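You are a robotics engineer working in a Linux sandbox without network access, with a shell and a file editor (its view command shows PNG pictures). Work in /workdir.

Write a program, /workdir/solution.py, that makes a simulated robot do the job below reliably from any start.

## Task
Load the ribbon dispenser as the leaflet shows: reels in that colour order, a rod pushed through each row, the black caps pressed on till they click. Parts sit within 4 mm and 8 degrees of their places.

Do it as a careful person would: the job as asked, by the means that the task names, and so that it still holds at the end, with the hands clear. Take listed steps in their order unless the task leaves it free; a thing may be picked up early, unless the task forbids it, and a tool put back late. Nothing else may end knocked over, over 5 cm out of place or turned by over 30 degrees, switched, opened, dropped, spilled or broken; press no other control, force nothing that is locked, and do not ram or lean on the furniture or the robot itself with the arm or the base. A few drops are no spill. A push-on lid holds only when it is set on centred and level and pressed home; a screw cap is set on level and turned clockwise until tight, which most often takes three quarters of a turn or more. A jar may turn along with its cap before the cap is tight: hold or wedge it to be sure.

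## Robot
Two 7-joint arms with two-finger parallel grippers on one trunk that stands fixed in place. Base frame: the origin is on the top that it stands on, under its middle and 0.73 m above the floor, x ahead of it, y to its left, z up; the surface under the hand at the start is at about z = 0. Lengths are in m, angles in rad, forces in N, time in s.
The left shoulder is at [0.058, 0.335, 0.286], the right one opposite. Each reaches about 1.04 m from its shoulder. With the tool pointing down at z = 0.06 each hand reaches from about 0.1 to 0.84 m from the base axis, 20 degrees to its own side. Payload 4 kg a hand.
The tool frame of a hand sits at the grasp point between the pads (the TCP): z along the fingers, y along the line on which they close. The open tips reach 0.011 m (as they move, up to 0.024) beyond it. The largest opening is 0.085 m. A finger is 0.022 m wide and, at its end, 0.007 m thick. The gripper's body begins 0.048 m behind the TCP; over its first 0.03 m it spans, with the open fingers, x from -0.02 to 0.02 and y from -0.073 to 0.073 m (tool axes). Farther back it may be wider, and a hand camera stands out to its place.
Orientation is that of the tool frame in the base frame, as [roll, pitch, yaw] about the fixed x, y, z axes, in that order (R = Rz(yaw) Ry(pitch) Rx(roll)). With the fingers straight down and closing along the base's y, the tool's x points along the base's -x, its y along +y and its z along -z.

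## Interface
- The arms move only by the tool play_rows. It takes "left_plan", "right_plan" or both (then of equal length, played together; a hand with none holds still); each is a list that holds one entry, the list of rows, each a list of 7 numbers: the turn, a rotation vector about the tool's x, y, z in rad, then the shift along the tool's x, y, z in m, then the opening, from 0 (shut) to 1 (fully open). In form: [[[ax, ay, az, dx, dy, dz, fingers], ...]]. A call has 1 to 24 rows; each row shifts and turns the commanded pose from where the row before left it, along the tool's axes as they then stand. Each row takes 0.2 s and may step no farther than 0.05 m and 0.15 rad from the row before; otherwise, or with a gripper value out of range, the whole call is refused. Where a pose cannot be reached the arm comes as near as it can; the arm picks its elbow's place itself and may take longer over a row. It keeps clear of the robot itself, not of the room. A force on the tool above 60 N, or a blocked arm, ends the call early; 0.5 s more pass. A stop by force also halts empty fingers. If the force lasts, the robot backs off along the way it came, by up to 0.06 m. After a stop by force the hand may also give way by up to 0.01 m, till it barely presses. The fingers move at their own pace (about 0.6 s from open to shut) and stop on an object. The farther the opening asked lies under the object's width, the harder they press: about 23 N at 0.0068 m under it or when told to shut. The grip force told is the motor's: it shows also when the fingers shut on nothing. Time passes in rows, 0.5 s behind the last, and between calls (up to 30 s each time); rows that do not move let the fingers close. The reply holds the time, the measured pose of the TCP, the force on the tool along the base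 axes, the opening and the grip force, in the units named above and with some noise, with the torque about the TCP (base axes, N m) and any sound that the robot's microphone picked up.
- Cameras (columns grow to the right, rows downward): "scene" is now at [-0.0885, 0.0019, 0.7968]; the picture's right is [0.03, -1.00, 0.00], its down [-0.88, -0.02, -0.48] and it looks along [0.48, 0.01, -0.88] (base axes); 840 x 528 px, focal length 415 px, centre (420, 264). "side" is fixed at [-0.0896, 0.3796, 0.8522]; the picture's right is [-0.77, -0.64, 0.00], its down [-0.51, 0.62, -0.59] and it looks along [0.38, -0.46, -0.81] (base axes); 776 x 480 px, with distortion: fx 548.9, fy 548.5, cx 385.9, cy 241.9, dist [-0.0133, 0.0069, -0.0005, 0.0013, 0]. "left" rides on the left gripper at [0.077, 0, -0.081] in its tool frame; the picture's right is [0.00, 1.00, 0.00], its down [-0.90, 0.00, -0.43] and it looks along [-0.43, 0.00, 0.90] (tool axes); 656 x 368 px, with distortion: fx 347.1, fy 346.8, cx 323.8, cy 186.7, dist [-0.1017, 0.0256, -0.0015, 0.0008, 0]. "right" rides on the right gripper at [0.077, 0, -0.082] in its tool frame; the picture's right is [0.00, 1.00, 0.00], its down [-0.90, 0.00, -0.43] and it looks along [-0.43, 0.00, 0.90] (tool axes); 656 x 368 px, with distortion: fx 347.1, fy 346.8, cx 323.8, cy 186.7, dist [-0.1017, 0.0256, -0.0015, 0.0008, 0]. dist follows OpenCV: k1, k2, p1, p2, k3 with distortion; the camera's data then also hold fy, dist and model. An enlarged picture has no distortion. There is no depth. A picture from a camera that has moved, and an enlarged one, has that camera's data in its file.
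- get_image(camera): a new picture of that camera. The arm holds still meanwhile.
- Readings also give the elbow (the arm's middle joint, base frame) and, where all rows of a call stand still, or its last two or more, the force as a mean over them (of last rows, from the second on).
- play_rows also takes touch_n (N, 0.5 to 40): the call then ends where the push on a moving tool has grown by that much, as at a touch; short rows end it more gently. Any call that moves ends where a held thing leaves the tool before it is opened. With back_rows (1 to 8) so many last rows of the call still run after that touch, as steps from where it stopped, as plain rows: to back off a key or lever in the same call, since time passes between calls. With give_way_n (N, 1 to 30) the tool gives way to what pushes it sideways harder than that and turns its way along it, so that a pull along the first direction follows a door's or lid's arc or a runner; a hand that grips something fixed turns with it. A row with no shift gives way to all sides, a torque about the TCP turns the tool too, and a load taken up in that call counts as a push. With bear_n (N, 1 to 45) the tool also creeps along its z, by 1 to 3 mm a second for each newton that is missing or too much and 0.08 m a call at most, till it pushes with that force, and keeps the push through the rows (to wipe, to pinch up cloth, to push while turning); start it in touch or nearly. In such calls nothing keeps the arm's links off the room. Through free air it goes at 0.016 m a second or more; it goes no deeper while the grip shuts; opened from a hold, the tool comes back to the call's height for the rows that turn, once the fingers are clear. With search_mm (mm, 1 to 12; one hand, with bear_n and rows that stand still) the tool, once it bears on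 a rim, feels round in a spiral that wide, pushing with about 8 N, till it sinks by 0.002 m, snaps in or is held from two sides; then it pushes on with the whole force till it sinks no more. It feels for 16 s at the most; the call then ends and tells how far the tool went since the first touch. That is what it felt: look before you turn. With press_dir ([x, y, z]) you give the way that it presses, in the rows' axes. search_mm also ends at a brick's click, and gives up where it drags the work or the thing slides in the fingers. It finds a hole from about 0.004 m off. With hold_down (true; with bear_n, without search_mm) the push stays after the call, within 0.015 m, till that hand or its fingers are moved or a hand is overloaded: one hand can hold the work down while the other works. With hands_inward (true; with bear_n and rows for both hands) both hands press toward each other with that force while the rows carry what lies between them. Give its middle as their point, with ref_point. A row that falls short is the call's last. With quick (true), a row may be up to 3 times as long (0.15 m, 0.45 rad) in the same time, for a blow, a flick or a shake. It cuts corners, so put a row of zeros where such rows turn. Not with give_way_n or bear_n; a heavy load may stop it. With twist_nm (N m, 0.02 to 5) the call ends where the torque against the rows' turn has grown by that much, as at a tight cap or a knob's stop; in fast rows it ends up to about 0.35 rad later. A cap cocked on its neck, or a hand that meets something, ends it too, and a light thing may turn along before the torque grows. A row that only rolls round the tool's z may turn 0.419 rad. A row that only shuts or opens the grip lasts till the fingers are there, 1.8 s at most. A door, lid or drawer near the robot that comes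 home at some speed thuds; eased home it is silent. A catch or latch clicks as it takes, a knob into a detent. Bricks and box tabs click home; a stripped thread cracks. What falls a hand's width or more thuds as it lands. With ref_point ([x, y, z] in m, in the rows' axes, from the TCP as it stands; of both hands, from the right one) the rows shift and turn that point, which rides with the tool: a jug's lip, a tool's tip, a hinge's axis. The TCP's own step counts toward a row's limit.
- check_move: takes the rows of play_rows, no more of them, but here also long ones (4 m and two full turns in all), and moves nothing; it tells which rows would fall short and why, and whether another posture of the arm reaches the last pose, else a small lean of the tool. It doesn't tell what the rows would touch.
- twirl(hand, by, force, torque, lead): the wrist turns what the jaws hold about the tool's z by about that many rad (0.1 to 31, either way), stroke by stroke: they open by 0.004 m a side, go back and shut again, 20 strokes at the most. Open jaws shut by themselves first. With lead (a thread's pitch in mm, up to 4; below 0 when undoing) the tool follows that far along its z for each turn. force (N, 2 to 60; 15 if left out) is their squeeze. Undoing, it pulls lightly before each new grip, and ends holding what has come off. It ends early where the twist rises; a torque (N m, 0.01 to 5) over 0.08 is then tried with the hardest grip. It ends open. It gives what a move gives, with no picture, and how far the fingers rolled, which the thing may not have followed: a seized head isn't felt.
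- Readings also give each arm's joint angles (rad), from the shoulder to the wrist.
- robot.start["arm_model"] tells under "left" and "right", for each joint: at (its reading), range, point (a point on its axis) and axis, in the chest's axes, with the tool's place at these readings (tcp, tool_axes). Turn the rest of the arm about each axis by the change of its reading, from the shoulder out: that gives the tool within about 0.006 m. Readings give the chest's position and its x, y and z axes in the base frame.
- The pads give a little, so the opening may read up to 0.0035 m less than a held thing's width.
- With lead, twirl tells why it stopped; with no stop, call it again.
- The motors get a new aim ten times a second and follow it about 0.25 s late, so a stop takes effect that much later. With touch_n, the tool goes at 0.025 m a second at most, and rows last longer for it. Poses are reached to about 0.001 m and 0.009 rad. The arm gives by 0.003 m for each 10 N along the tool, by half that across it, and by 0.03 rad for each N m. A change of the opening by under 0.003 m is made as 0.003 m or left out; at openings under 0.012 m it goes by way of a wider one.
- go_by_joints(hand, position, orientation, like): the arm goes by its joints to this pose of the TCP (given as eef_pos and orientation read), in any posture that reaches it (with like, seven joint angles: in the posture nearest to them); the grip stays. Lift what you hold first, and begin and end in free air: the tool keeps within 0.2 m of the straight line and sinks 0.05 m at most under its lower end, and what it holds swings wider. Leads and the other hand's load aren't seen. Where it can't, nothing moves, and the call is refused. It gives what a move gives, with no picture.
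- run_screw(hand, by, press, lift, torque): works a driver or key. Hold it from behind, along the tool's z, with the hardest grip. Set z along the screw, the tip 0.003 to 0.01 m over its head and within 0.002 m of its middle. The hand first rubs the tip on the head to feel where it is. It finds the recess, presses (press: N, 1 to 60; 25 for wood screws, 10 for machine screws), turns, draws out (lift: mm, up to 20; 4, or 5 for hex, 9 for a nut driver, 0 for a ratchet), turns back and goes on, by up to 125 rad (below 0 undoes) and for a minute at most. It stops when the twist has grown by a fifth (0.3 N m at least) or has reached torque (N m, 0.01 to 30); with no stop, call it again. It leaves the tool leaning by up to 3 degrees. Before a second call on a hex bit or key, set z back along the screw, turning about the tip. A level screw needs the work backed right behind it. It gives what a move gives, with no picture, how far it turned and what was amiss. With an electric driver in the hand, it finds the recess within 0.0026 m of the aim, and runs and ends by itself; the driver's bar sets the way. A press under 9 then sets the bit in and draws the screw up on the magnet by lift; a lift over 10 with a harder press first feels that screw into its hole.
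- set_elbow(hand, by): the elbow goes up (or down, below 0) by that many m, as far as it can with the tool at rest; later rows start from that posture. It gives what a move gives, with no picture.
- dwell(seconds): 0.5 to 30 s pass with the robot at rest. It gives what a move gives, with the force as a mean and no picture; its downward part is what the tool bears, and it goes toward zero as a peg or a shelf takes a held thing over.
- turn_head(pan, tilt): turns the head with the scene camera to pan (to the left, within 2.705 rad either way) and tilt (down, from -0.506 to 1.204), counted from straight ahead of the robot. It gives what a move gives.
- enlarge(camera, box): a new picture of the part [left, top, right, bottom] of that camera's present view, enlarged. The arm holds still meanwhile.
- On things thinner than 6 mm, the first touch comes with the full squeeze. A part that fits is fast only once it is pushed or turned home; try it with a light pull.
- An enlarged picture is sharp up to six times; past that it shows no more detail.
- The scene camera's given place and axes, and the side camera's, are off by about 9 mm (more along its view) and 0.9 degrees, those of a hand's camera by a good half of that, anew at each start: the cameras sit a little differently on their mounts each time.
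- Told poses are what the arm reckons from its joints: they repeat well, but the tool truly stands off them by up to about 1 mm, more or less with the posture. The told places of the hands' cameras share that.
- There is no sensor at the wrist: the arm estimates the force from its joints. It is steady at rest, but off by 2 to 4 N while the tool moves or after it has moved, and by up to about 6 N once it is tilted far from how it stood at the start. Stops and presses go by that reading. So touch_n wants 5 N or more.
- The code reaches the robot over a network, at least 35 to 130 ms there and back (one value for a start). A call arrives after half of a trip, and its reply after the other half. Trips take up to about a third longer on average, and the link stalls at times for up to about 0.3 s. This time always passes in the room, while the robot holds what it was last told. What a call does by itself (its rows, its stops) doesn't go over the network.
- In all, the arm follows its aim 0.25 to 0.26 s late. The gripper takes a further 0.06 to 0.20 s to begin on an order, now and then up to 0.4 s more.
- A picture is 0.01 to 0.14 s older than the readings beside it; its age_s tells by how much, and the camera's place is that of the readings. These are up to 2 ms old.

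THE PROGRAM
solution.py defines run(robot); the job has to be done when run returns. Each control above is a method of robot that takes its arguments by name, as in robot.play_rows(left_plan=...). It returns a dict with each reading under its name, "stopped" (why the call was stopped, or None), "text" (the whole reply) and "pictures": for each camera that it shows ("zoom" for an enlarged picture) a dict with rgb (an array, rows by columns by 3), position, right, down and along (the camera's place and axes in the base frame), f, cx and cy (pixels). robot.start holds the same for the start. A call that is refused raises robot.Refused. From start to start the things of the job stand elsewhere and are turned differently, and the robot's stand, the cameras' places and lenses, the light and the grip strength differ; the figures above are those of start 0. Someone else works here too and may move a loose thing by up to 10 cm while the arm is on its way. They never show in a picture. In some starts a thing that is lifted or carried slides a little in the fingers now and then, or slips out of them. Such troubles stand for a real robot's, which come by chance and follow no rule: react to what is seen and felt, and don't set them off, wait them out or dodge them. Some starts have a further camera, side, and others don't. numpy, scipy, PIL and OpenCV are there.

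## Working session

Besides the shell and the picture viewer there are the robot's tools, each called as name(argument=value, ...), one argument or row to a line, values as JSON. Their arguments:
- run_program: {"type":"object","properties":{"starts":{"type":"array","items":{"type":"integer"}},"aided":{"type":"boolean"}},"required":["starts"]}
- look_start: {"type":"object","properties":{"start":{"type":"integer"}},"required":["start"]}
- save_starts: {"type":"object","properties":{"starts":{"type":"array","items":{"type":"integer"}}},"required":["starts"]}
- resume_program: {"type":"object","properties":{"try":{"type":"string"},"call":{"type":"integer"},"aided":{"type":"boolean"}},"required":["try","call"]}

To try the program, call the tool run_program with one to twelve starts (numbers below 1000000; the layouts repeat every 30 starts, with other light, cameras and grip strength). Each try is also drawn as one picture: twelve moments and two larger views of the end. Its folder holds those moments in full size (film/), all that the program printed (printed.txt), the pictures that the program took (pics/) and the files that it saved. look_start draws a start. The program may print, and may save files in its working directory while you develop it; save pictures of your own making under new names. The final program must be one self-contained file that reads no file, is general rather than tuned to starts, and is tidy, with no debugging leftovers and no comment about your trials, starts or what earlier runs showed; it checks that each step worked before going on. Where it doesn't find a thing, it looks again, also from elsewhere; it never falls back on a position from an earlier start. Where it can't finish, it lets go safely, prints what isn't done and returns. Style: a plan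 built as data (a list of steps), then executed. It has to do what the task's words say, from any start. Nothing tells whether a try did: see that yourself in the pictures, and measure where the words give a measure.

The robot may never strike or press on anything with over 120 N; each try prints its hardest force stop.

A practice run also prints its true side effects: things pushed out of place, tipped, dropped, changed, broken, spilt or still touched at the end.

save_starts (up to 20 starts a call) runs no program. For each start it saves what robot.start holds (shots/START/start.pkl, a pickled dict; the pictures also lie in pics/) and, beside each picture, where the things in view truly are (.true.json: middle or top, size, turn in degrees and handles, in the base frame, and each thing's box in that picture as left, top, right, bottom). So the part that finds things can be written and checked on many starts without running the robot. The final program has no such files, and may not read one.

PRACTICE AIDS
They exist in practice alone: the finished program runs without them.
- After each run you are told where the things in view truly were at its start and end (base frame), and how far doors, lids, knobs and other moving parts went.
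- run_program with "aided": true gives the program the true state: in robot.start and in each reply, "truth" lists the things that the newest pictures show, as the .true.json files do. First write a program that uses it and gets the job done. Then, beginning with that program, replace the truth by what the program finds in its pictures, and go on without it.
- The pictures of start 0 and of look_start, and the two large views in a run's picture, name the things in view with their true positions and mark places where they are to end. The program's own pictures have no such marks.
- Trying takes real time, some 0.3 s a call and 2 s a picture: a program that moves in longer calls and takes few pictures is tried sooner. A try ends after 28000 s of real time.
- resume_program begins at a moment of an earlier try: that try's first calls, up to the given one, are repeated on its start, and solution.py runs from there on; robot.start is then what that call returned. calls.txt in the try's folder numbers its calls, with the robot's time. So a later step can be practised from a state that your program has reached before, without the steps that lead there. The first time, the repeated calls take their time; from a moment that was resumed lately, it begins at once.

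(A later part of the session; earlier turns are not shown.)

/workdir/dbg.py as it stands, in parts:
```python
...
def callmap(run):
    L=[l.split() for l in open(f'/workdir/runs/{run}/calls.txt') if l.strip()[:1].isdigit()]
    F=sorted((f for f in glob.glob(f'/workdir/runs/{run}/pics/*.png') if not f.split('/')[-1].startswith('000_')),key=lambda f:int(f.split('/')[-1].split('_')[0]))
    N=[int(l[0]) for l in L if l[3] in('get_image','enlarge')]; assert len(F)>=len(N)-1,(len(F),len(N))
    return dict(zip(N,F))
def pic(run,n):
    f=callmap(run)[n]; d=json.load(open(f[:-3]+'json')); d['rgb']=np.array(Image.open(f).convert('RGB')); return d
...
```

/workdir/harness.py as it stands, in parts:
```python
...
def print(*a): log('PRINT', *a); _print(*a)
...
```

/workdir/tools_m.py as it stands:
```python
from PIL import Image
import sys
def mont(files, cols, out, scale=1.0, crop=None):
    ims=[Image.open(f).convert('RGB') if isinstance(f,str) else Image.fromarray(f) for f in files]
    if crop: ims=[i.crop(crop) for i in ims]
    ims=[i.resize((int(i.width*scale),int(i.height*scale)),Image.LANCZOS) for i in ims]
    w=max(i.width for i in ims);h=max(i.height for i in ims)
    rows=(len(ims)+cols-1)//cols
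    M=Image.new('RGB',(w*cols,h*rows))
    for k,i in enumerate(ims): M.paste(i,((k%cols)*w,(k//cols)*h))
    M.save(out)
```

View /workdir/runs/061_start81166/film.png

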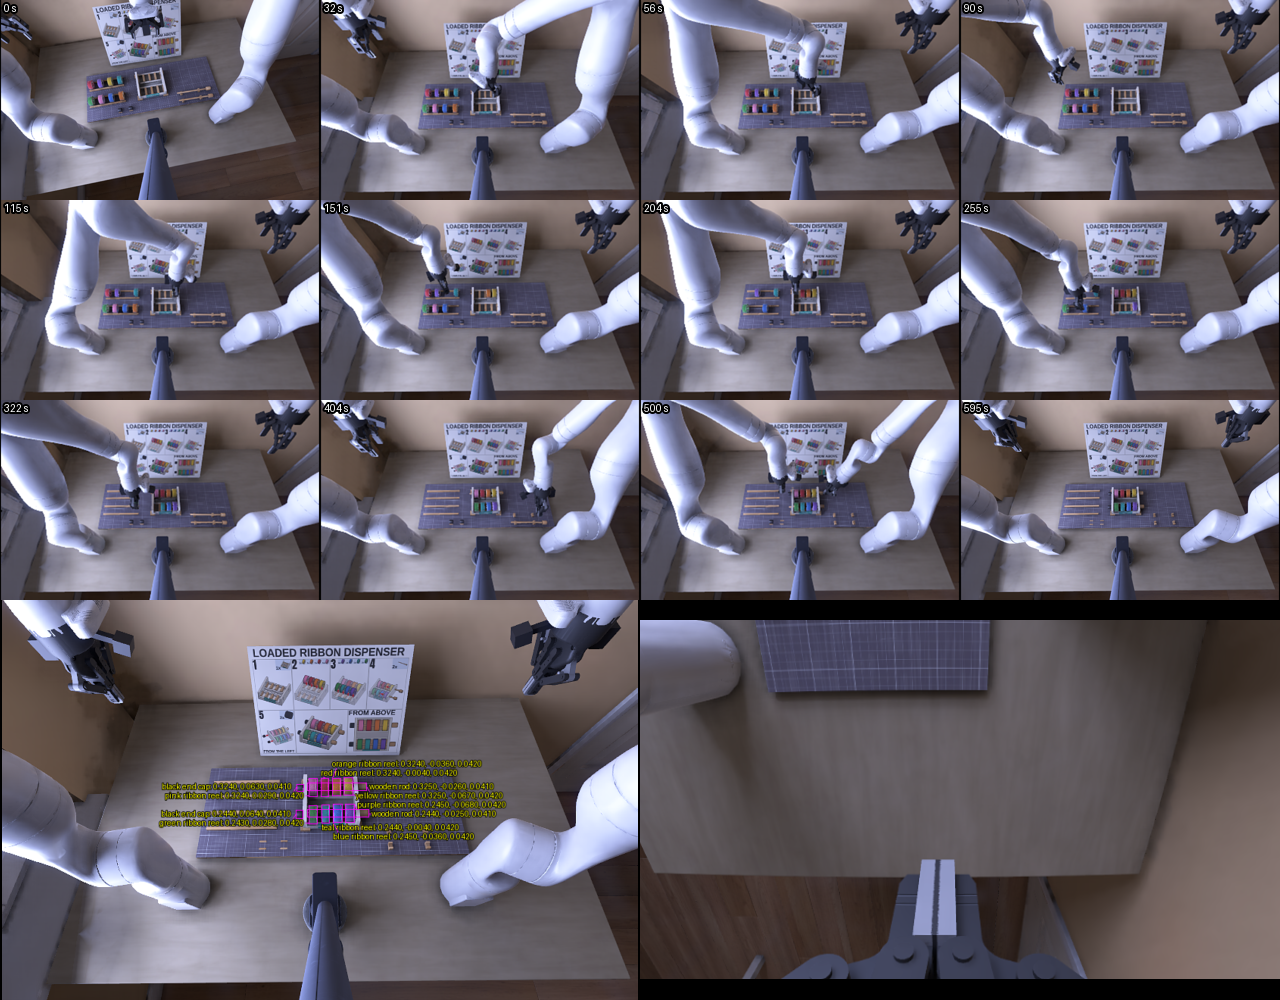

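```bash
cd /workdir && cat > t61.py <<'EOF'
from dbg import *
import sys
def tail(run,k):
    m=callmap(run); return [n for n in m if 'zoom' in m[n]][-k:]
for run in sys.argv[1:]:
    m=callmap(run); print(run,[(n,m[n].split('_')[-1][:-4]) for n in list(m)[-46:]])
EOF
python3 t61.py 061_start81166 061_start81067 060_start71168; python3 - <<'EOF'
import os; os.chdir('/workdir')
from dbg import *
r='061_start81166'; m=callmap(r); ns=[n for n in m if 'zoom' in m[n]][-9:]; print(ns)
mont([cv2.resize(np.uint8(255*(pic(r,n)['rgb']/255)**.7),(656,400)) for n in ns],3,'v.png',0.8)
EOF
```

```text
061_start81166 [(165, 'zoom'), (167, 'left'), (172, 'left'), (174, 'left'), (177, 'left'), (183, 'zoom'), (186, 'left'), (191, 'left'), (197, 'zoom'), (198, 'zoom'), (200, 'right'), (203, 'right'), (209, 'zoom'), (211, 'right'), (212, 'zoom'), (213, 'zoom'), (214, 'zoom'), (224, 'zoom'), (226, 'right'), (230, 'right'), (236, 'zoom'), (238, 'right'), (239, 'zoom'), (240, 'zoom'), (241, 'zoom'), (251, 'zoom'), (257, 'zoom'), (258, 'zoom'), (259, 'zoom'), (260, 'zoom'), (263, 'left'), (264, 'zoom'), (267, 'left'), (268, 'zoom'), (274, 'zoom'), (280, 'left'), (281, 'zoom'), (306, 'left'), (307, 'zoom'), (310, 'left'), (311, 'zoom'), (317, 'zoom'), (323, 'left'), (324, 'zoom'), (346, 'zoom'), (347, 'zoom')]
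061_start81067 [(337, 'zoom'), (338, 'zoom'), (340, 'left'), (341, 'zoom'), (344, 'left'), (345, 'zoom'), (347, 'left'), (348, 'zoom'), (351, 'left'), (352, 'zoom'), (358, 'zoom'), (366, 'left'), (367, 'zoom'), (373, 'left'), (374, 'zoom'), (386, 'zoom'), (387, 'zoom'), (390, 'left'), (391, 'zoom'), (394, 'left'), (395, 'zoom'), (396, 'left'), (398, 'left'), (399, 'zoom'), (402, 'left'), (403, 'zoom'), (407, 'zoom'), (408, 'zoom'), (411, 'left'), (412, 'zoom'), (415, 'left'), (416, 'zoom'), (426, 'zoom'), (428, 'left'), (429, 'zoom'), (443, 'zoom'), (444, 'zoom'), (446, 'left'), (447, 'zoom'), (450, 'left'), (451, 'zoom'), (457, 'zoom'), (464, 'left'), (465, 'zoom'), (488, 'zoom'), (489, 'zoom')]
060_start71168 [(232, 'right'), (238, 'zoom'), (240, 'right'), (241, 'zoom'), (242, 'zoom'), (243, 'zoom'), (253, 'zoom'), (257, 'zoom'), (258, 'zoom'), (259, 'zoom'), (260, 'zoom'), (263, 'left'), (264, 'zoom'), (267, 'left'), (268, 'zoom'), (274, 'zoom'), (280, 'left'), (281, 'zoom'), (304, 'zoom'), (305, 'zoom'), (308, 'left'), (309, 'zoom'), (312, 'left'), (313, 'zoom'), (323, 'zoom'), (324, 'zoom'), (327, 'left'), (328, 'zoom'), (331, 'left'), (332, 'zoom'), (333, 'left'), (335, 'left'), (336, 'zoom'), (339, 'left'), (340, 'zoom'), (344, 'zoom'), (345, 'zoom'), (348, 'left'), (349, 'zoom'), (352, 'left'), (353, 'zoom'), (359, 'zoom'), (365, 'left'), (366, 'zoom'), (389, 'zoom'), (390, 'zoom')]
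[268, 274, 281, 307, 311, 317, 324, 346, 347]
```

View /workdir/v.png

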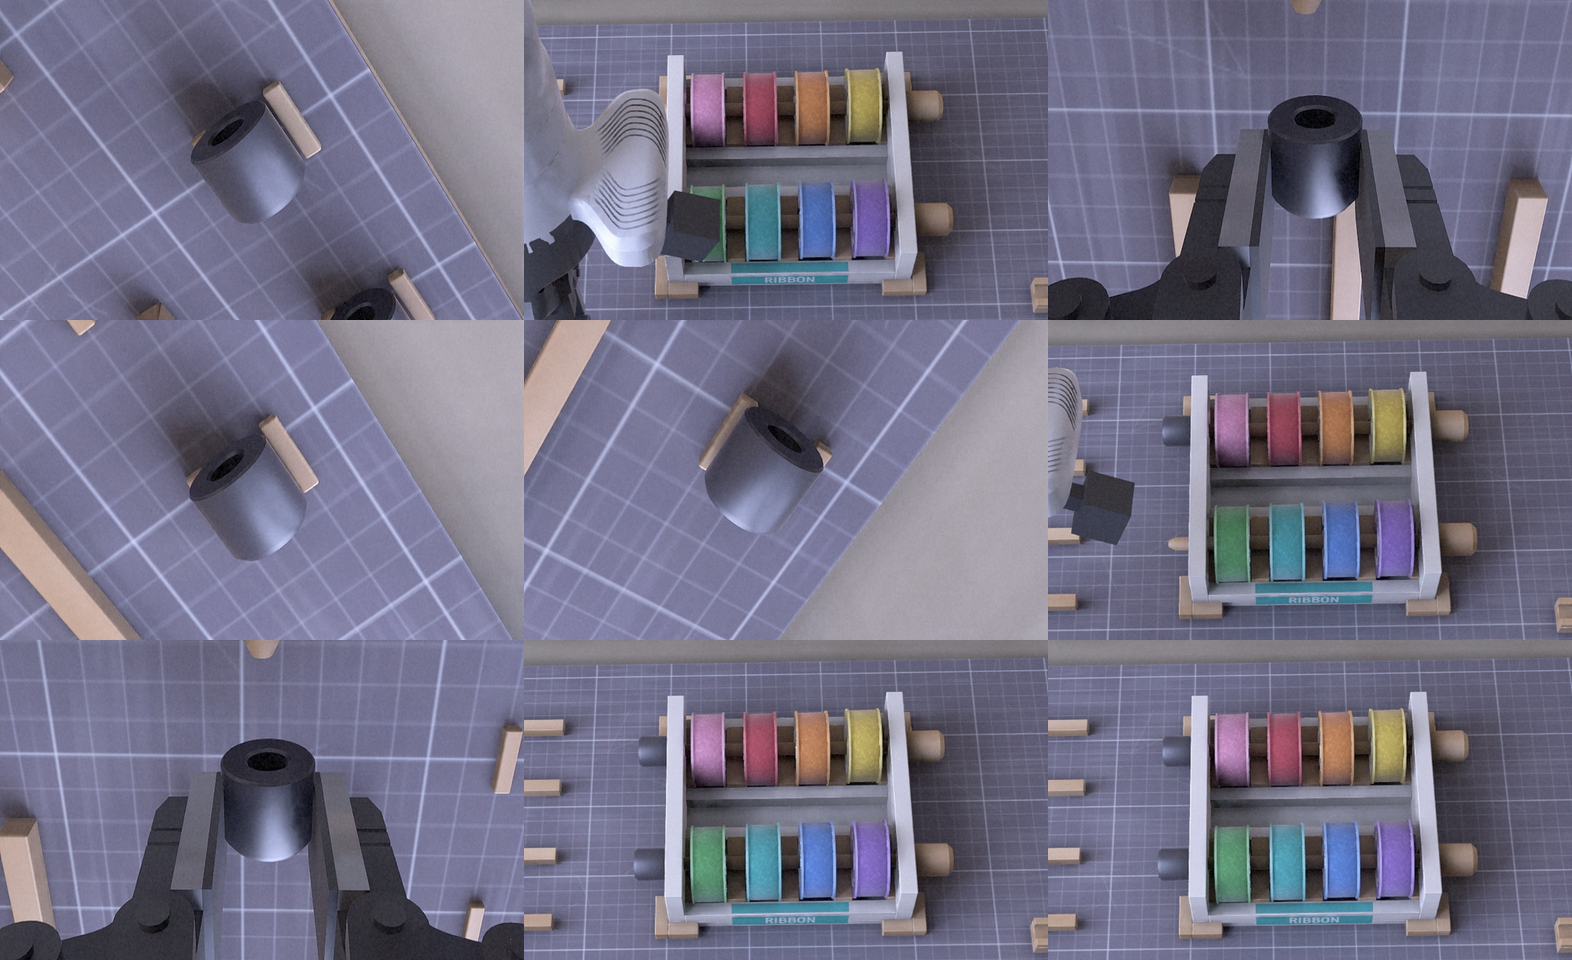

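```bash
cd /workdir && python3 - <<'EOF'
from dbg import *
ims=[]
for r,ns in (('060_start71168',[309,313,328,332,333,336]),('061_start81067',[341,345,352,367,374,391,395,412,416,429,447,465])):
    for n in ns:
        im=cv2.resize(np.uint8(255*(pic(r,n)['rgb']/255)**.7),(492,300)); cv2.putText(im,f'{r[-5:]} {n}',(5,22),0,.7,(255,255,0),2); ims.append(im)
mont(ims,3,'v.png',0.8)
EOF
sed -n 308,324p runs/060_start71168/calls.txt | tr '\n' ';'
```

```text
308 538.5 s get_image;309 538.6 s enlarge;310 541.7 s play_rows;311 543.5 s play_rows;312 543.6 s get_image;313 543.8 s enlarge;314 547.6 s play_rows;315 548.4 s play_rows;316 550.5 s play_rows;317 551.7 s play_rows;318 552.7 s play_rows;319 553.9 s play_rows;320 555.0 s play_rows;321 558.1 s play_rows;322 560.0 s play_rows;323 560.1 s enlarge;324 560.3 s enlarge;
```

View /workdir/v.png

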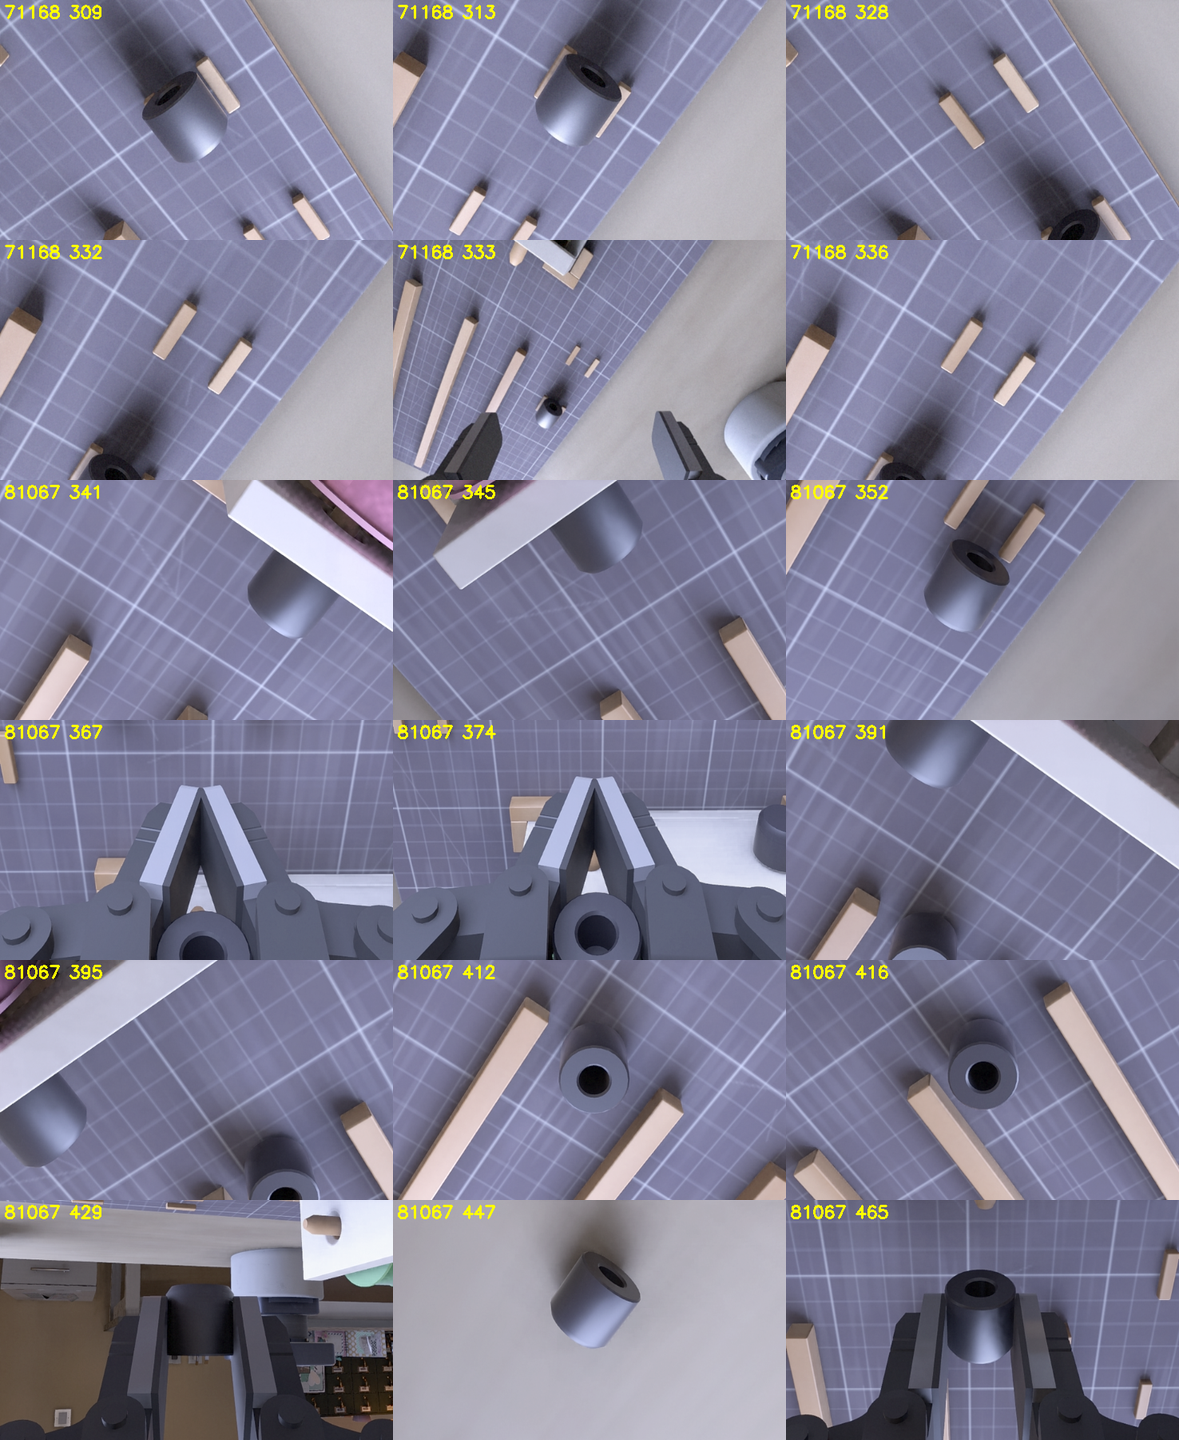

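run_program(
  starts=[91002,91035,91068,91101,91134,91167,91200,91233,91266,91299],
)

```text
start 91002: the program ran to its end; ended at 611 s after 350 calls; force stops 0; side effects: none; picture: runs/062_start91002/film.png
truly, at the start (base frame, m): green ribbon reel middle [0.242, 0.296, 0.036], turned 0.0 degrees; teal ribbon reel middle [0.337, 0.14, 0.036], turned 0.0 degrees; blue ribbon reel middle [0.242, 0.192, 0.036], turned 0.0 degrees; purple ribbon reel middle [0.337, 0.244, 0.036], turned 0.0 degrees; wooden rod middle [0.203, -0.238, 0.027], turned -157.0 degrees; pink ribbon reel middle [0.242, 0.244, 0.036], turned 0.0 degrees; red ribbon reel middle [0.337, 0.296, 0.036], turned 0.0 degrees; orange ribbon reel middle [0.242, 0.14, 0.036], turned 0.0 degrees; yellow ribbon reel middle [0.337, 0.192, 0.036], turned 0.0 degrees; wooden rod middle [0.161, -0.238, 0.027], turned -157.0 degrees; black end cap middle [0.172, 0.104, 0.022], turned 0.0 degrees; black end cap middle [0.172, 0.159, 0.022], turned 0.0 degrees; ribbon leaflet middle [0.526, -0.018, 0.133], turned -91.0 degrees; ribbon dispenser middle [0.285, -0.02, 0.036], turned -90.0 degrees; ribbon work board middle [0.275, -0.02, 0.013], turned -90.0 degrees
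truly, at the end (base frame, m): green ribbon reel middle [0.244, 0.028, 0.042], turned -180.0 degrees; teal ribbon reel middle [0.244, -0.004, 0.042], turned 0.0 degrees; blue ribbon reel middle [0.245, -0.035, 0.042], turned 0.0 degrees; purple ribbon reel middle [0.244, -0.067, 0.042], turned 0.0 degrees; wooden rod middle [0.325, -0.025, 0.041], turned -180.0 degrees; pink ribbon reel middle [0.324, 0.029, 0.042], turned -180.0 degrees; red ribbon reel middle [0.324, -0.004, 0.042], turned 0.0 degrees; orange ribbon reel middle [0.324, -0.036, 0.042], turned 0.0 degrees; yellow ribbon reel middle [0.325, -0.067, 0.042], turned 0.0 degrees; wooden rod middle [0.244, -0.025, 0.041], turned -180.0 degrees; black end cap middle [0.244, 0.064, 0.041], turned 0.0 degrees; black end cap middle [0.324, 0.064, 0.041], turned 0.0 degrees
Done: the dispenser is loaded.

start 91035: the program ran to its end; ended at 572 s after 345 calls; force stops 0; side effects: none; picture: runs/062_start91035/film.png
truly, at the start (base frame, m): green ribbon reel middle [0.292, 0.246, 0.036], turned 0.0 degrees; teal ribbon reel middle [0.387, 0.09, 0.036], turned 0.0 degrees; blue ribbon reel middle [0.292, 0.142, 0.036], turned 0.0 degrees; purple ribbon reel middle [0.387, 0.194, 0.036], turned 0.0 degrees; wooden rod middle [0.253, -0.287, 0.027], turned -157.0 degrees; pink ribbon reel middle [0.292, 0.194, 0.036], turned 0.0 degrees; red ribbon reel middle [0.387, 0.246, 0.036], turned 0.0 degrees; orange ribbon reel middle [0.292, 0.09, 0.036], turned 0.0 degrees; yellow ribbon reel middle [0.387, 0.142, 0.036], turned 0.0 degrees; wooden rod middle [0.211, -0.288, 0.027], turned -157.0 degrees; black end cap middle [0.222, 0.054, 0.022], turned 0.0 degrees; black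 end cap middle [0.222, 0.109, 0.022], turned 0.0 degrees; ribbon leaflet middle [0.597, -0.027, 0.133], turned -84.0 degrees; ribbon dispenser middle [0.335, -0.07, 0.036], turned -90.0 degrees; ribbon work board middle [0.325, -0.07, 0.013], turned -90.0 degrees
truly, at the end (base frame, m): green ribbon reel middle [0.296, -0.021, 0.042], turned 0.0 degrees; teal ribbon reel middle [0.296, -0.053, 0.042], turned 0.0 degrees; blue ribbon reel middle [0.296, -0.085, 0.042], turned 0.0 degrees; purple ribbon reel middle [0.296, -0.117, 0.042], turned 0.0 degrees; wooden rod middle [0.375, -0.075, 0.041], turned -180.0 degrees; pink ribbon reel middle [0.376, -0.022, 0.042], turned 0.0 degrees; red ribbon reel middle [0.376, -0.053, 0.042], turned 0.0 degrees; orange ribbon reel middle [0.375, -0.085, 0.042], turned 0.0 degrees; yellow ribbon reel middle [0.374, -0.117, 0.042], turned 0.0 degrees; wooden rod middle [0.295, -0.076, 0.041], turned -180.0 degrees; black end cap middle [0.295, 0.014, 0.041], turned 0.0 degrees; black end cap middle [0.375, 0.014, 0.041], turned 0.0 degrees
Done: the dispenser is loaded.

start 91068: the program ran to its end; ended at 563 s after 347 calls; force stops 0; side effects: none; picture: runs/062_start91068/film.png
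truly, at the start (base frame, m): green ribbon reel middle [0.292, 0.246, 0.036], turned 0.0 degrees; teal ribbon reel middle [0.387, 0.09, 0.036], turned 0.0 degrees; blue ribbon reel middle [0.292, 0.142, 0.036], turned 0.0 degrees; purple ribbon reel middle [0.387, 0.194, 0.036], turned 0.0 degrees; wooden rod middle [0.253, -0.287, 0.027], turned -157.0 degrees; pink ribbon reel middle [0.292, 0.194, 0.036], turned 0.0 degrees; red ribbon reel middle [0.387, 0.246, 0.036], turned 0.0 degrees; orange ribbon reel middle [0.292, 0.09, 0.036], turned 0.0 degrees; yellow ribbon reel middle [0.387, 0.142, 0.036], turned 0.0 degrees; wooden rod middle [0.211, -0.288, 0.027], turned -157.0 degrees; black end cap middle [0.222, 0.054, 0.022], turned 0.0 degrees; black end cap middle [0.222, 0.109, 0.022], turned 0.0 degrees; ribbon dispenser middle [0.335, -0.07, 0.036], turned -90.0 degrees; ribbon leaflet middle [0.586, -0.096, 0.133], turned -93.0 degrees; ribbon work board middle [0.325, -0.07, 0.013], turned -90.0 degrees
truly, at the end (base frame, m): green ribbon reel middle [0.296, -0.021, 0.042], turned 0.0 degrees; teal ribbon reel middle [0.296, -0.053, 0.042], turned 0.0 degrees; blue ribbon reel middle [0.294, -0.085, 0.042], turned 0.0 degrees; purple ribbon reel middle [0.295, -0.117, 0.042], turned 0.0 degrees; wooden rod middle [0.375, -0.074, 0.041], turned -180.0 degrees; pink ribbon reel middle [0.375, -0.021, 0.042], turned 0.0 degrees; red ribbon reel middle [0.375, -0.053, 0.042], turned 0.0 degrees; orange ribbon reel middle [0.375, -0.085, 0.042], turned 0.0 degrees; yellow ribbon reel middle [0.375, -0.117, 0.042], turned 0.0 degrees; wooden rod middle [0.295, -0.075, 0.041], turned -180.0 degrees; black end cap middle [0.375, 0.014, 0.041], turned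 0.0 degrees; black end cap middle [0.295, 0.014, 0.041], turned 0.0 degrees
Done: the dispenser is loaded.

start 91101: the program ran to its end; ended at 591 s after 347 calls; force stops 0; side effects: none; picture: runs/062_start91101/film.png
truly, at the start (base frame, m): green ribbon reel middle [0.292, 0.346, 0.036], turned 0.0 degrees; teal ribbon reel middle [0.387, 0.19, 0.036], turned 0.0 degrees; blue ribbon reel middle [0.292, 0.242, 0.036], turned 0.0 degrees; purple ribbon reel middle [0.387, 0.294, 0.036], turned 0.0 degrees; wooden rod middle [0.253, -0.187, 0.027], turned -157.0 degrees; pink ribbon reel middle [0.292, 0.294, 0.036], turned 0.0 degrees; red ribbon reel middle [0.387, 0.346, 0.036], turned 0.0 degrees; orange ribbon reel middle [0.292, 0.19, 0.036], turned 0.0 degrees; yellow ribbon reel middle [0.387, 0.242, 0.036], turned 0.0 degrees; wooden rod middle [0.211, -0.188, 0.027], turned -157.0 degrees; black end cap middle [0.222, 0.154, 0.022], turned 0.0 degrees; black end cap middle [0.222, 0.209, 0.022], turned 0.0 degrees; ribbon dispenser middle [0.335, 0.03, 0.036], turned -90.0 degrees; ribbon work board middle [0.325, 0.03, 0.013], turned -90.0 degrees; ribbon leaflet middle [0.582, -0.038, 0.133], turned -91.0 degrees
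truly, at the end (base frame, m): green ribbon reel middle [0.294, 0.079, 0.042], turned -180.0 degrees; teal ribbon reel middle [0.296, 0.047, 0.042], turned 0.0 degrees; blue ribbon reel middle [0.295, 0.015, 0.042], turned 0.0 degrees; purple ribbon reel middle [0.296, -0.017, 0.042], turned 0.0 degrees; wooden rod middle [0.375, 0.025, 0.041], turned -180.0 degrees; pink ribbon reel middle [0.374, 0.079, 0.042], turned -180.0 degrees; red ribbon reel middle [0.376, 0.047, 0.042], turned 0.0 degrees; orange ribbon reel middle [0.376, 0.015, 0.042], turned 0.0 degrees; yellow ribbon reel middle [0.375, -0.017, 0.042], turned 0.0 degrees; wooden rod middle [0.295, 0.025, 0.041], turned 180.0 degrees; black end cap middle [0.295, 0.114, 0.041], turned 0.0 degrees; black end cap middle [0.375, 0.114, 0.041], turned 175.0 degrees
Done: the dispenser is loaded.

start 91134: the program ran to its end; ended at 626 s after 347 calls; force stops 0; side effects: none; picture: runs/062_start91134/film.png
truly, at the start (base frame, m): green ribbon reel middle [0.242, 0.296, 0.036], turned 0.0 degrees; teal ribbon reel middle [0.337, 0.14, 0.036], turned 0.0 degrees; blue ribbon reel middle [0.242, 0.192, 0.036], turned 0.0 degrees; purple ribbon reel middle [0.337, 0.244, 0.036], turned 0.0 degrees; wooden rod middle [0.203, -0.238, 0.027], turned -157.0 degrees; pink ribbon reel middle [0.242, 0.244, 0.036], turned 0.0 degrees; red ribbon reel middle [0.337, 0.296, 0.036], turned 0.0 degrees; orange ribbon reel middle [0.242, 0.14, 0.036], turned 0.0 degrees; yellow ribbon reel middle [0.337, 0.192, 0.036], turned 0.0 degrees; wooden rod middle [0.161, -0.238, 0.027], turned -157.0 degrees; black end cap middle [0.172, 0.104, 0.022], turned 0.0 degrees; black end cap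 middle [0.172, 0.159, 0.022], turned 0.0 degrees; ribbon leaflet middle [0.545, -0.076, 0.133], turned -92.0 degrees; ribbon dispenser middle [0.285, -0.02, 0.036], turned -90.0 degrees; ribbon work board middle [0.275, -0.02, 0.013], turned -90.0 degrees
truly, at the end (base frame, m): green ribbon reel middle [0.244, 0.028, 0.042], turned -180.0 degrees; teal ribbon reel middle [0.245, -0.004, 0.042], turned 0.0 degrees; blue ribbon reel middle [0.244, -0.035, 0.042], turned -180.0 degrees; purple ribbon reel middle [0.246, -0.068, 0.042], turned 0.0 degrees; wooden rod middle [0.325, -0.025, 0.041], turned -180.0 degrees; pink ribbon reel middle [0.324, 0.029, 0.042], turned -180.0 degrees; red ribbon reel middle [0.325, -0.004, 0.042], turned 1.0 degrees; orange ribbon reel middle [0.326, -0.035, 0.042], turned 0.0 degrees; yellow ribbon reel middle [0.325, -0.067, 0.042], turned 0.0 degrees; wooden rod middle [0.245, -0.025, 0.041], turned -180.0 degrees; black end cap middle [0.244, 0.063, 0.041], turned 0.0 degrees; black end cap middle [0.324, 0.064, 0.041], turned 180.0 degrees
Done: the dispenser is loaded.

start 91167: the program ran to its end; ended at 734 s after 448 calls; force stops 0; side effects: none; picture: runs/062_start91167/film.png
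truly, at the start (base frame, m): green ribbon reel middle [0.242, 0.246, 0.036], turned 0.0 degrees; teal ribbon reel middle [0.337, 0.09, 0.036], turned 0.0 degrees; blue ribbon reel middle [0.242, 0.142, 0.036], turned 0.0 degrees; purple ribbon reel middle [0.337, 0.194, 0.036], turned 0.0 degrees; wooden rod middle [0.203, -0.288, 0.027], turned -157.0 degrees; pink ribbon reel middle [0.242, 0.194, 0.036], turned 0.0 degrees; red ribbon reel middle [0.337, 0.246, 0.036], turned 0.0 degrees; orange ribbon reel middle [0.242, 0.09, 0.036], turned 0.0 degrees; yellow ribbon reel middle [0.337, 0.142, 0.036], turned 0.0 degrees; wooden rod middle [0.161, -0.288, 0.027], turned -157.0 degrees; black end cap middle [0.172, 0.054, 0.022], turned 0.0 degrees; black end cap middle [0.172, 0.109, 0.022], turned 0.0 degrees; ribbon leaflet middle [0.546, -0.057, 0.133], turned -93.0 degrees; ribbon dispenser middle [0.285, -0.07, 0.036], turned -90.0 degrees; ribbon work board middle [0.275, -0.07, 0.013], turned -90.0 degrees
truly, at the end (base frame, m): green ribbon reel middle [0.243, -0.021, 0.042], turned 180.0 degrees; teal ribbon reel middle [0.244, -0.054, 0.042], turned 0.0 degrees; blue ribbon reel middle [0.244, -0.086, 0.042], turned 0.0 degrees; purple ribbon reel middle [0.243, -0.117, 0.042], turned 0.0 degrees; wooden rod middle [0.324, -0.076, 0.041], turned -180.0 degrees; pink ribbon reel middle [0.326, -0.021, 0.042], turned 0.0 degrees; red ribbon reel middle [0.324, -0.054, 0.042], turned 0.0 degrees; orange ribbon reel middle [0.325, -0.086, 0.042], turned 0.0 degrees; yellow ribbon reel middle [0.324, -0.117, 0.042], turned 0.0 degrees; wooden rod middle [0.244, -0.075, 0.041], turned -180.0 degrees; black end cap middle [0.324, 0.013, 0.041],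 turned 0.0 degrees; black end cap middle [0.244, 0.013, 0.041], turned 0.0 degrees
yellow reel of the far row: the yellow reel needs a better grip
black cap of the near row: the black cap slipped out of the fingers
black cap of the near row: something is in the way to the black cap
black cap of the near row: the black cap needs a better grip
Done: the dispenser is loaded.

start 91200: the program ran to its end; ended at 578 s after 349 calls; force stops 0; side effects: none; picture: runs/062_start91200/film.png
truly, at the start (base frame, m): green ribbon reel middle [0.292, 0.246, 0.036], turned 0.0 degrees; teal ribbon reel middle [0.387, 0.09, 0.036], turned 0.0 degrees; blue ribbon reel middle [0.292, 0.142, 0.036], turned 0.0 degrees; purple ribbon reel middle [0.387, 0.194, 0.036], turned 0.0 degrees; wooden rod middle [0.253, -0.287, 0.027], turned -157.0 degrees; pink ribbon reel middle [0.292, 0.194, 0.036], turned 0.0 degrees; red ribbon reel middle [0.387, 0.246, 0.036], turned 0.0 degrees; orange ribbon reel middle [0.292, 0.09, 0.036], turned 0.0 degrees; yellow ribbon reel middle [0.387, 0.142, 0.036], turned 0.0 degrees; wooden rod middle [0.211, -0.288, 0.027], turned -157.0 degrees; black end cap middle [0.222, 0.054, 0.022], turned 0.0 degrees; black end cap middle [0.222, 0.109, 0.022], turned 0.0 degrees; ribbon leaflet middle [0.599, -0.146, 0.133], turned -90.0 degrees; ribbon dispenser middle [0.335, -0.07, 0.036], turned -90.0 degrees; ribbon work board middle [0.325, -0.07, 0.013], turned -90.0 degrees
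truly, at the end (base frame, m): green ribbon reel middle [0.296, -0.021, 0.042], turned 0.0 degrees; teal ribbon reel middle [0.296, -0.054, 0.042], turned 0.0 degrees; blue ribbon reel middle [0.296, -0.085, 0.042], turned 0.0 degrees; purple ribbon reel middle [0.296, -0.117, 0.042], turned 0.0 degrees; wooden rod middle [0.375, -0.075, 0.041], turned -180.0 degrees; pink ribbon reel middle [0.376, -0.022, 0.042], turned 0.0 degrees; red ribbon reel middle [0.376, -0.054, 0.042], turned 0.0 degrees; orange ribbon reel middle [0.376, -0.085, 0.042], turned 0.0 degrees; yellow ribbon reel middle [0.376, -0.117, 0.042], turned 0.0 degrees; wooden rod middle [0.295, -0.076, 0.041], turned -180.0 degrees; black end cap middle [0.295, 0.013, 0.041], turned 0.0 degrees; black end cap middle [0.375, 0.014, 0.041], turned 0.0 degrees; ribbon leaflet middle [0.599, -0.146, 0.133], turned -90.0 degrees
Done: the dispenser is loaded.

start 91233: the program ran to its end; ended at 572 s after 348 calls; force stops 0; side effects: none; picture: runs/062_start91233/film.png
truly, at the start (base frame, m): green ribbon reel middle [0.292, 0.396, 0.036], turned 0.0 degrees; teal ribbon reel middle [0.387, 0.24, 0.036], turned 0.0 degrees; blue ribbon reel middle [0.292, 0.292, 0.036], turned 0.0 degrees; purple ribbon reel middle [0.387, 0.344, 0.036], turned 0.0 degrees; wooden rod middle [0.253, -0.138, 0.027], turned -157.0 degrees; pink ribbon reel middle [0.292, 0.344, 0.036], turned 0.0 degrees; red ribbon reel middle [0.387, 0.396, 0.036], turned 0.0 degrees; orange ribbon reel middle [0.292, 0.24, 0.036], turned 0.0 degrees; yellow ribbon reel middle [0.387, 0.292, 0.036], turned 0.0 degrees; wooden rod middle [0.211, -0.138, 0.027], turned -157.0 degrees; black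 end cap middle [0.222, 0.204, 0.022], turned 0.0 degrees; black end cap middle [0.222, 0.259, 0.022], turned 0.0 degrees; ribbon leaflet middle [0.596, 0.028, 0.133], turned -93.0 degrees; ribbon dispenser middle [0.335, 0.08, 0.036], turned -90.0 degrees; ribbon work board middle [0.325, 0.08, 0.013], turned -90.0 degrees
truly, at the end (base frame, m): green ribbon reel middle [0.296, 0.129, 0.042], turned 0.0 degrees; teal ribbon reel middle [0.295, 0.096, 0.042], turned 0.0 degrees; blue ribbon reel middle [0.294, 0.064, 0.042], turned 180.0 degrees; purple ribbon reel middle [0.296, 0.033, 0.042], turned 0.0 degrees; wooden rod middle [0.375, 0.074, 0.041], turned -180.0 degrees; pink ribbon reel middle [0.374, 0.129, 0.042], turned -180.0 degrees; red ribbon reel middle [0.375, 0.097, 0.042], turned 1.0 degrees; orange ribbon reel middle [0.376, 0.065, 0.042], turned 0.0 degrees; yellow ribbon reel middle [0.376, 0.033, 0.042], turned 0.0 degrees; wooden rod middle [0.295, 0.074, 0.041], turned -180.0 degrees; black end cap middle [0.375, 0.163, 0.041], turned 180.0 degrees; black end cap middle [0.295, 0.163, 0.041], turned 180.0 degrees
Done: the dispenser is loaded.

start 91266: the program ran to its end; ended at 2227 s after 1364 calls; force stops 0; side effects: none; picture: runs/062_start91266/film.png
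truly, at the start (base frame, m): green ribbon reel middle [0.242, 0.196, 0.036], turned 0.0 degrees; teal ribbon reel middle [0.337, 0.04, 0.036], turned 0.0 degrees; blue ribbon reel middle [0.242, 0.092, 0.036], turned 0.0 degrees; purple ribbon reel middle [0.337, 0.144, 0.036], turned 0.0 degrees; wooden rod middle [0.203, -0.338, 0.027], turned -157.0 degrees; pink ribbon reel middle [0.242, 0.144, 0.036], turned 0.0 degrees; red ribbon reel middle [0.337, 0.196, 0.036], turned 0.0 degrees; orange ribbon reel middle [0.242, 0.04, 0.036], turned 0.0 degrees; yellow ribbon reel middle [0.337, 0.092, 0.036], turned 0.0 degrees; wooden rod middle [0.161, -0.338, 0.027], turned -157.0 degrees; black end cap middle [0.172, 0.004, 0.022], turned 0.0 degrees; black end cap middle [0.172, 0.059, 0.022], turned 0.0 degrees; ribbon leaflet middle [0.547, -0.096, 0.133], turned -85.0 degrees; ribbon dispenser middle [0.285, -0.12, 0.036], turned -90.0 degrees; ribbon work board middle [0.275, -0.12, 0.013], turned -90.0 degrees
truly, at the end (base frame, m): green ribbon reel middle [0.246, -0.071, 0.042], turned 0.0 degrees; teal ribbon reel middle [0.244, -0.103, 0.042], turned 0.0 degrees; blue ribbon reel middle [0.245, -0.135, 0.042], turned 0.0 degrees; purple ribbon reel middle [0.244, -0.166, 0.042], turned 0.0 degrees; wooden rod middle [0.325, -0.125, 0.041], turned -180.0 degrees; pink ribbon reel middle [0.324, -0.071, 0.042], turned 0.0 degrees; red ribbon reel middle [0.324, -0.103, 0.042], turned 0.0 degrees; orange ribbon reel middle [0.325, -0.134, 0.042], turned 0.0 degrees; yellow ribbon reel middle [0.324, -0.167, 0.042], turned 0.0 degrees; wooden rod middle [0.245, -0.129, 0.041], turned -180.0 degrees; black end cap middle [0.242, -0.03, 0.022], turned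 3.0 degrees; black end cap middle [0.325, -0.036, 0.041], turned -180.0 degrees; ribbon dispenser middle [0.285, -0.119, 0.036], turned -90.0 degrees; ribbon work board middle [0.275, -0.119, 0.013], turned -90.0 degrees; ribbon leaflet middle [0.547, -0.096, 0.133], turned -85.0 degrees
black cap of the far row: the cap didn't click
black cap of the near row: the cap didn't click
black cap of the near row: the black cap is nowhere to be seen
black cap of the near row: the black cap is nowhere to be seen
black cap of the near row: the fingers can't get at the black cap
black cap of the near row: the right arm fell short of its aim
Once more: the left arm was stopped: stopped in row 3 (left hand): the arm was blocked (hand on the other arm); the commanded pose is now the measured one
Once more: the left arm was stopped: stopped in row 3 (left hand): the arm was blocked (hand on the other arm); the commanded pose is now the measured one
Stopped: the left arm fell short of its aim
Not done: black cap of the near row

start 91299: the program ran to its end; ended at 596 s after 345 calls; force stops 0; side effects: none; picture: runs/062_start91299/film.png
truly, at the start (base frame, m): green ribbon reel middle [0.292, 0.296, 0.036], turned 0.0 degrees; teal ribbon reel middle [0.387, 0.14, 0.036], turned 0.0 degrees; blue ribbon reel middle [0.292, 0.192, 0.036], turned 0.0 degrees; purple ribbon reel middle [0.387, 0.244, 0.036], turned 0.0 degrees; wooden rod middle [0.253, -0.238, 0.027], turned -157.0 degrees; pink ribbon reel middle [0.292, 0.244, 0.036], turned 0.0 degrees; red ribbon reel middle [0.387, 0.296, 0.036], turned 0.0 degrees; orange ribbon reel middle [0.292, 0.14, 0.036], turned 0.0 degrees; yellow ribbon reel middle [0.387, 0.192, 0.036], turned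 0.0 degrees; wooden rod middle [0.211, -0.238, 0.027], turned -157.0 degrees; black end cap middle [0.222, 0.104, 0.022], turned 0.0 degrees; black end cap middle [0.222, 0.159, 0.022], turned 0.0 degrees; ribbon dispenser middle [0.335, -0.02, 0.036], turned -90.0 degrees; ribbon leaflet middle [0.584, -0.005, 0.133], turned -92.0 degrees; ribbon work board middle [0.325, -0.02, 0.013], turned -90.0 degrees
truly, at the end (base frame, m): green ribbon reel middle [0.294, 0.028, 0.042], turned -180.0 degrees; teal ribbon reel middle [0.295, -0.004, 0.042], turned 0.0 degrees; blue ribbon reel middle [0.295, -0.036, 0.042], turned 0.0 degrees; purple ribbon reel middle [0.295, -0.067, 0.042], turned 0.0 degrees; wooden rod middle [0.375, -0.026, 0.041], turned -180.0 degrees; pink ribbon reel middle [0.374, 0.028, 0.042], turned 0.0 degrees; red ribbon reel middle [0.374, -0.004, 0.042], turned 0.0 degrees; orange ribbon reel middle [0.376, -0.036, 0.042], turned 0.0 degrees; yellow ribbon reel middle [0.374, -0.067, 0.042], turned 0.0 degrees; wooden rod middle [0.295, -0.026, 0.041], turned -180.0 degrees; black end cap middle [0.295, 0.063, 0.041], turned 0.0 degrees; black end cap middle [0.375, 0.063, 0.041], turned 0.0 degrees
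Done: the dispenser is loaded.
```

View /workdir/runs/062_start91266/film.png

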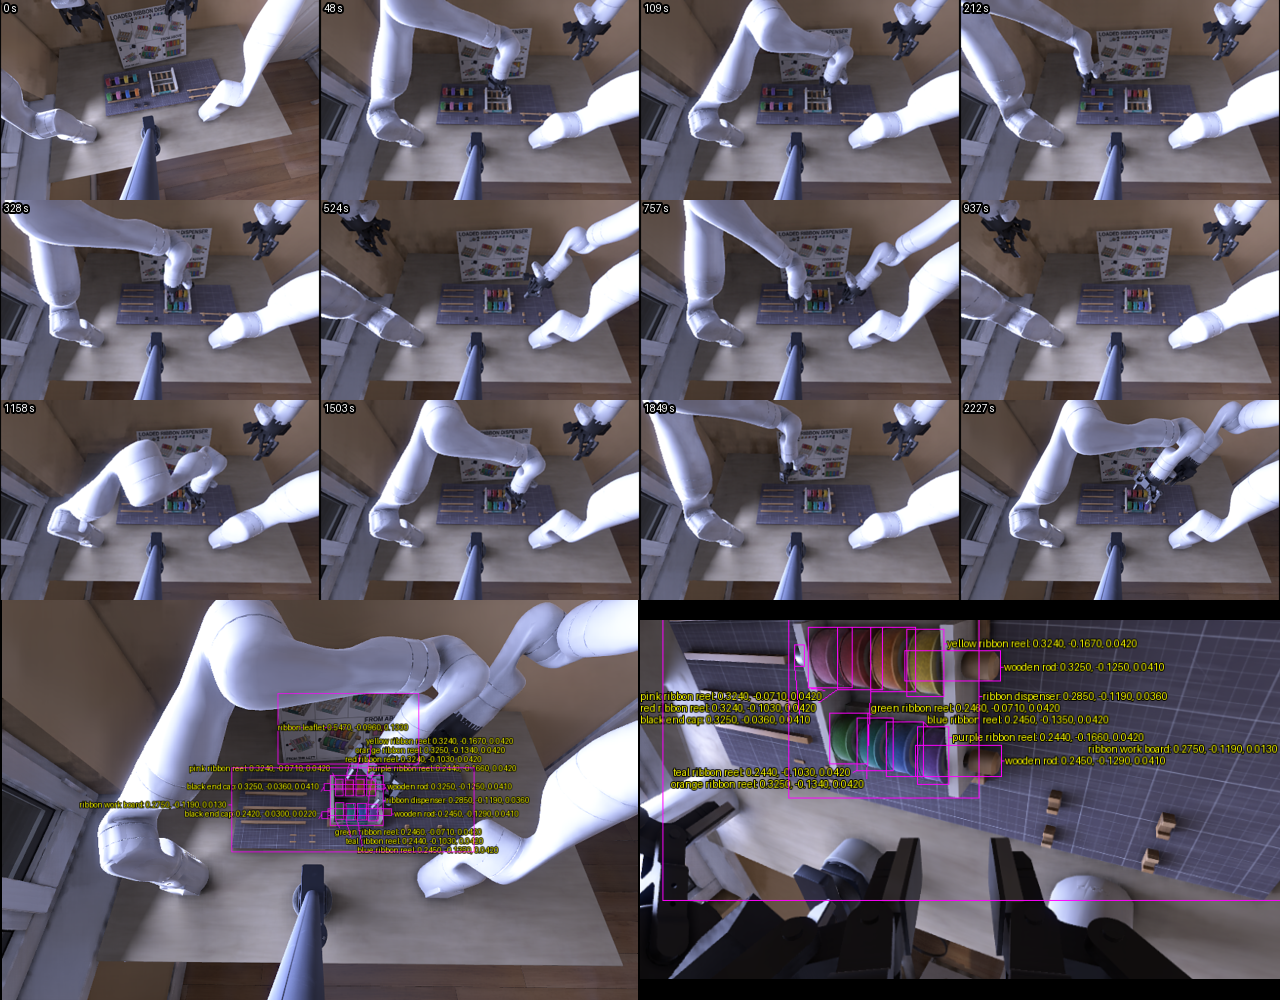

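```bash
cd /workdir && python3 - <<'EOF'
from dbg import *
r='062_start91266'; m=callmap(r)
L=[l.split() for l in open(f'runs/{r}/calls.txt')]
s=''
for l in L[250:470]:
    n=int(l[0]); s+=f"{n}:{m[n].split('_')[-1][:-4] if n in m else l[3][:4]} "
print(s)
EOF
cat mkres.py; cat mk.py; ls
```

```text
251:zoom 252:zoom 253:zoom 254:play 255:right 256:play 257:play 258:right 259:play 260:right 261:play 262:play 263:right 264:play 265:right 266:play 267:play 268:right 269:play 270:play 271:right 272:play 273:play 274:right 275:play 276:play 277:right 278:play 279:play 280:play 281:play 282:play 283:play 284:zoom 285:play 286:right 287:zoom 288:zoom 289:zoom 290:play 291:play 292:play 293:play 294:play 295:play 296:play 297:play 298:zoom 299:play 300:play 301:play 302:zoom 303:zoom 304:zoom 305:zoom 306:play 307:play 308:left 309:zoom 310:play 311:play 312:left 313:zoom 314:play 315:play 316:play 317:play 318:play 319:zoom 320:play 321:play 322:play 323:play 324:left 325:zoom 326:play 327:play 328:play 329:play 330:play 331:play 332:play 333:play 334:play 335:play 336:play 337:play 338:play 339:play 340:play 341:play 342:play 343:play 344:play 345:play 346:play 347:play 348:play 349:play 350:play 351:play 352:play 353:play 354:play 355:zoom 356:zoom 357:play 358:play 359:left 360:zoom 361:play 362:play 363:play 364:left 365:zoom 366:left 367:play 368:left 369:zoom 370:play 371:play 372:left 373:zoom 374:play 375:play 376:play 377:play 378:play 379:zoom 380:play 381:play 382:set_ 383:play 384:play 385:play 386:play 387:left 388:zoom 389:play 390:play 391:play 392:play 393:play 394:play 395:play 396:play 397:play 398:play 399:play 400:play 401:play 402:play 403:play 404:play 405:play 406:play 407:play 408:play 409:play 410:play 411:play 412:play 413:play 414:zoom 415:zoom 416:play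 417:play 418:left 419:zoom 420:play 421:play 422:left 423:zoom 424:set_ 425:play 426:play 427:play 428:play 429:play 430:zoom 431:play 432:play 433:play 434:play 435:left 436:zoom 437:play 438:play 439:play 440:play 441:play 442:play 443:play 444:left 445:zoom 446:play 447:play 448:play 449:play 450:play 451:play 452:play 453:play 454:play 455:play 456:play 457:play 458:play 459:play 460:play 461:play 462:play 463:play 464:play 465:play 466:play 467:play 468:play 469:play 470:play 
# solution.py = harness version + a run() that picks the job up in mid-try:  mkres.py RUN 'setup code'
import sys,os; from dbg import *
run,setup=sys.argv[1:3]; R_=recs(run); cams={}
for r in R_:
    for n,m,g in r['views']: cams.setdefault('scene' if n[1]=='zoom' and r['kind']!='cap' else n[1],(m.tolist(),np.array(g).tolist()))
os.system("python3 mk.py '{}'")
s=open('solution.py').read().replace('_run = run\n','''def _run(robot):
    job=Job(robot); cams=%r
    for k,c in dict(scene=job.scene,left=job.arms['left'].camera,right=job.arms['right'].camera).items():
        if k in cams: c.mount,c.grey=map(np.array,cams[k])
    job.dispenser=Dispenser(%r); job.turn_head(0,1.1); job.leaflet=Leaflet(job.overview)
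    plan=job.plan=make_plan('yellow orange red pink purple blue teal green'.split()); job.parts=[s.part for s in plan]; L,R=job.arms.values()
%s
'''%(cams,R_[-1]['place'].tolist(),''.join('    '+l+'\n' for l in setup.split('\n'))))
open('solution.py','w').write(s)
import glob,sys
def source():
    return ''.join(open(f).read() for f in sorted(glob.glob('/workdir/parts/*.py')))
if __name__=='__main__':
    open('/workdir/core.py','w').write(source())
    if len(sys.argv)>1:
        open('/workdir/solution.py','w').write(source()+('' if sys.argv[1]=='final' else open('/workdir/harness.py').read().replace('__CONFIG__',sys.argv[1])))
c61002.pkl
cal.pkl
cal.py
cal0.npy
capset.py
capz.py
collect2.py
core.py
dbg.py
ds.py
e1.py
e10.py
e2.py
e3.py
e4.py
e5.py
e6.py
e7.py
e8.py
e9.py
ed.py
exp_tail.py
final_v1.py
final_v2.py
final_v3.py
final_v4.py
fit0.py
harness.py
lib0.py
lint.py
mk.py
mkres.py
mock.py
model.txt
mounts.pkl
o1.txt
o2.txt
parts
parts_bak_0645
parts_bak_v1
parts_bak_v2
parts_bak_v3
parts_bak_v4
pics
rep.py
rodsc.pkl
rodset.pkl
runs
shots
solution.py
src
start0
t1.py
t10.py
t11.py
t12.py
t13.py
t14.py
t2.py
t20.py
t21.py
t22.py
t23.py
t24.py
t25.py
t26.py
t27.py
t28.py
t29.py
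t3.py
t30.py
t31.py
t32.py
t33.py
t34.py
t35.py
t36.py
t37.py
t38.py
t39.py
t4.py
t40.py
t41.py
t42.py
t43.py
t44.py
t45.py
t46.py
t47.py
t48.py
t49.py
t5.py
t50.py
t51.py
t52.py
t53.py
t54.py
t55.py
t56.py
t57.py
t58.py
t59.py
t6.py
t60.py
t61.py
t62.py
t7.py
t8.py
t9.py
tools_m.py
v
v.png
```

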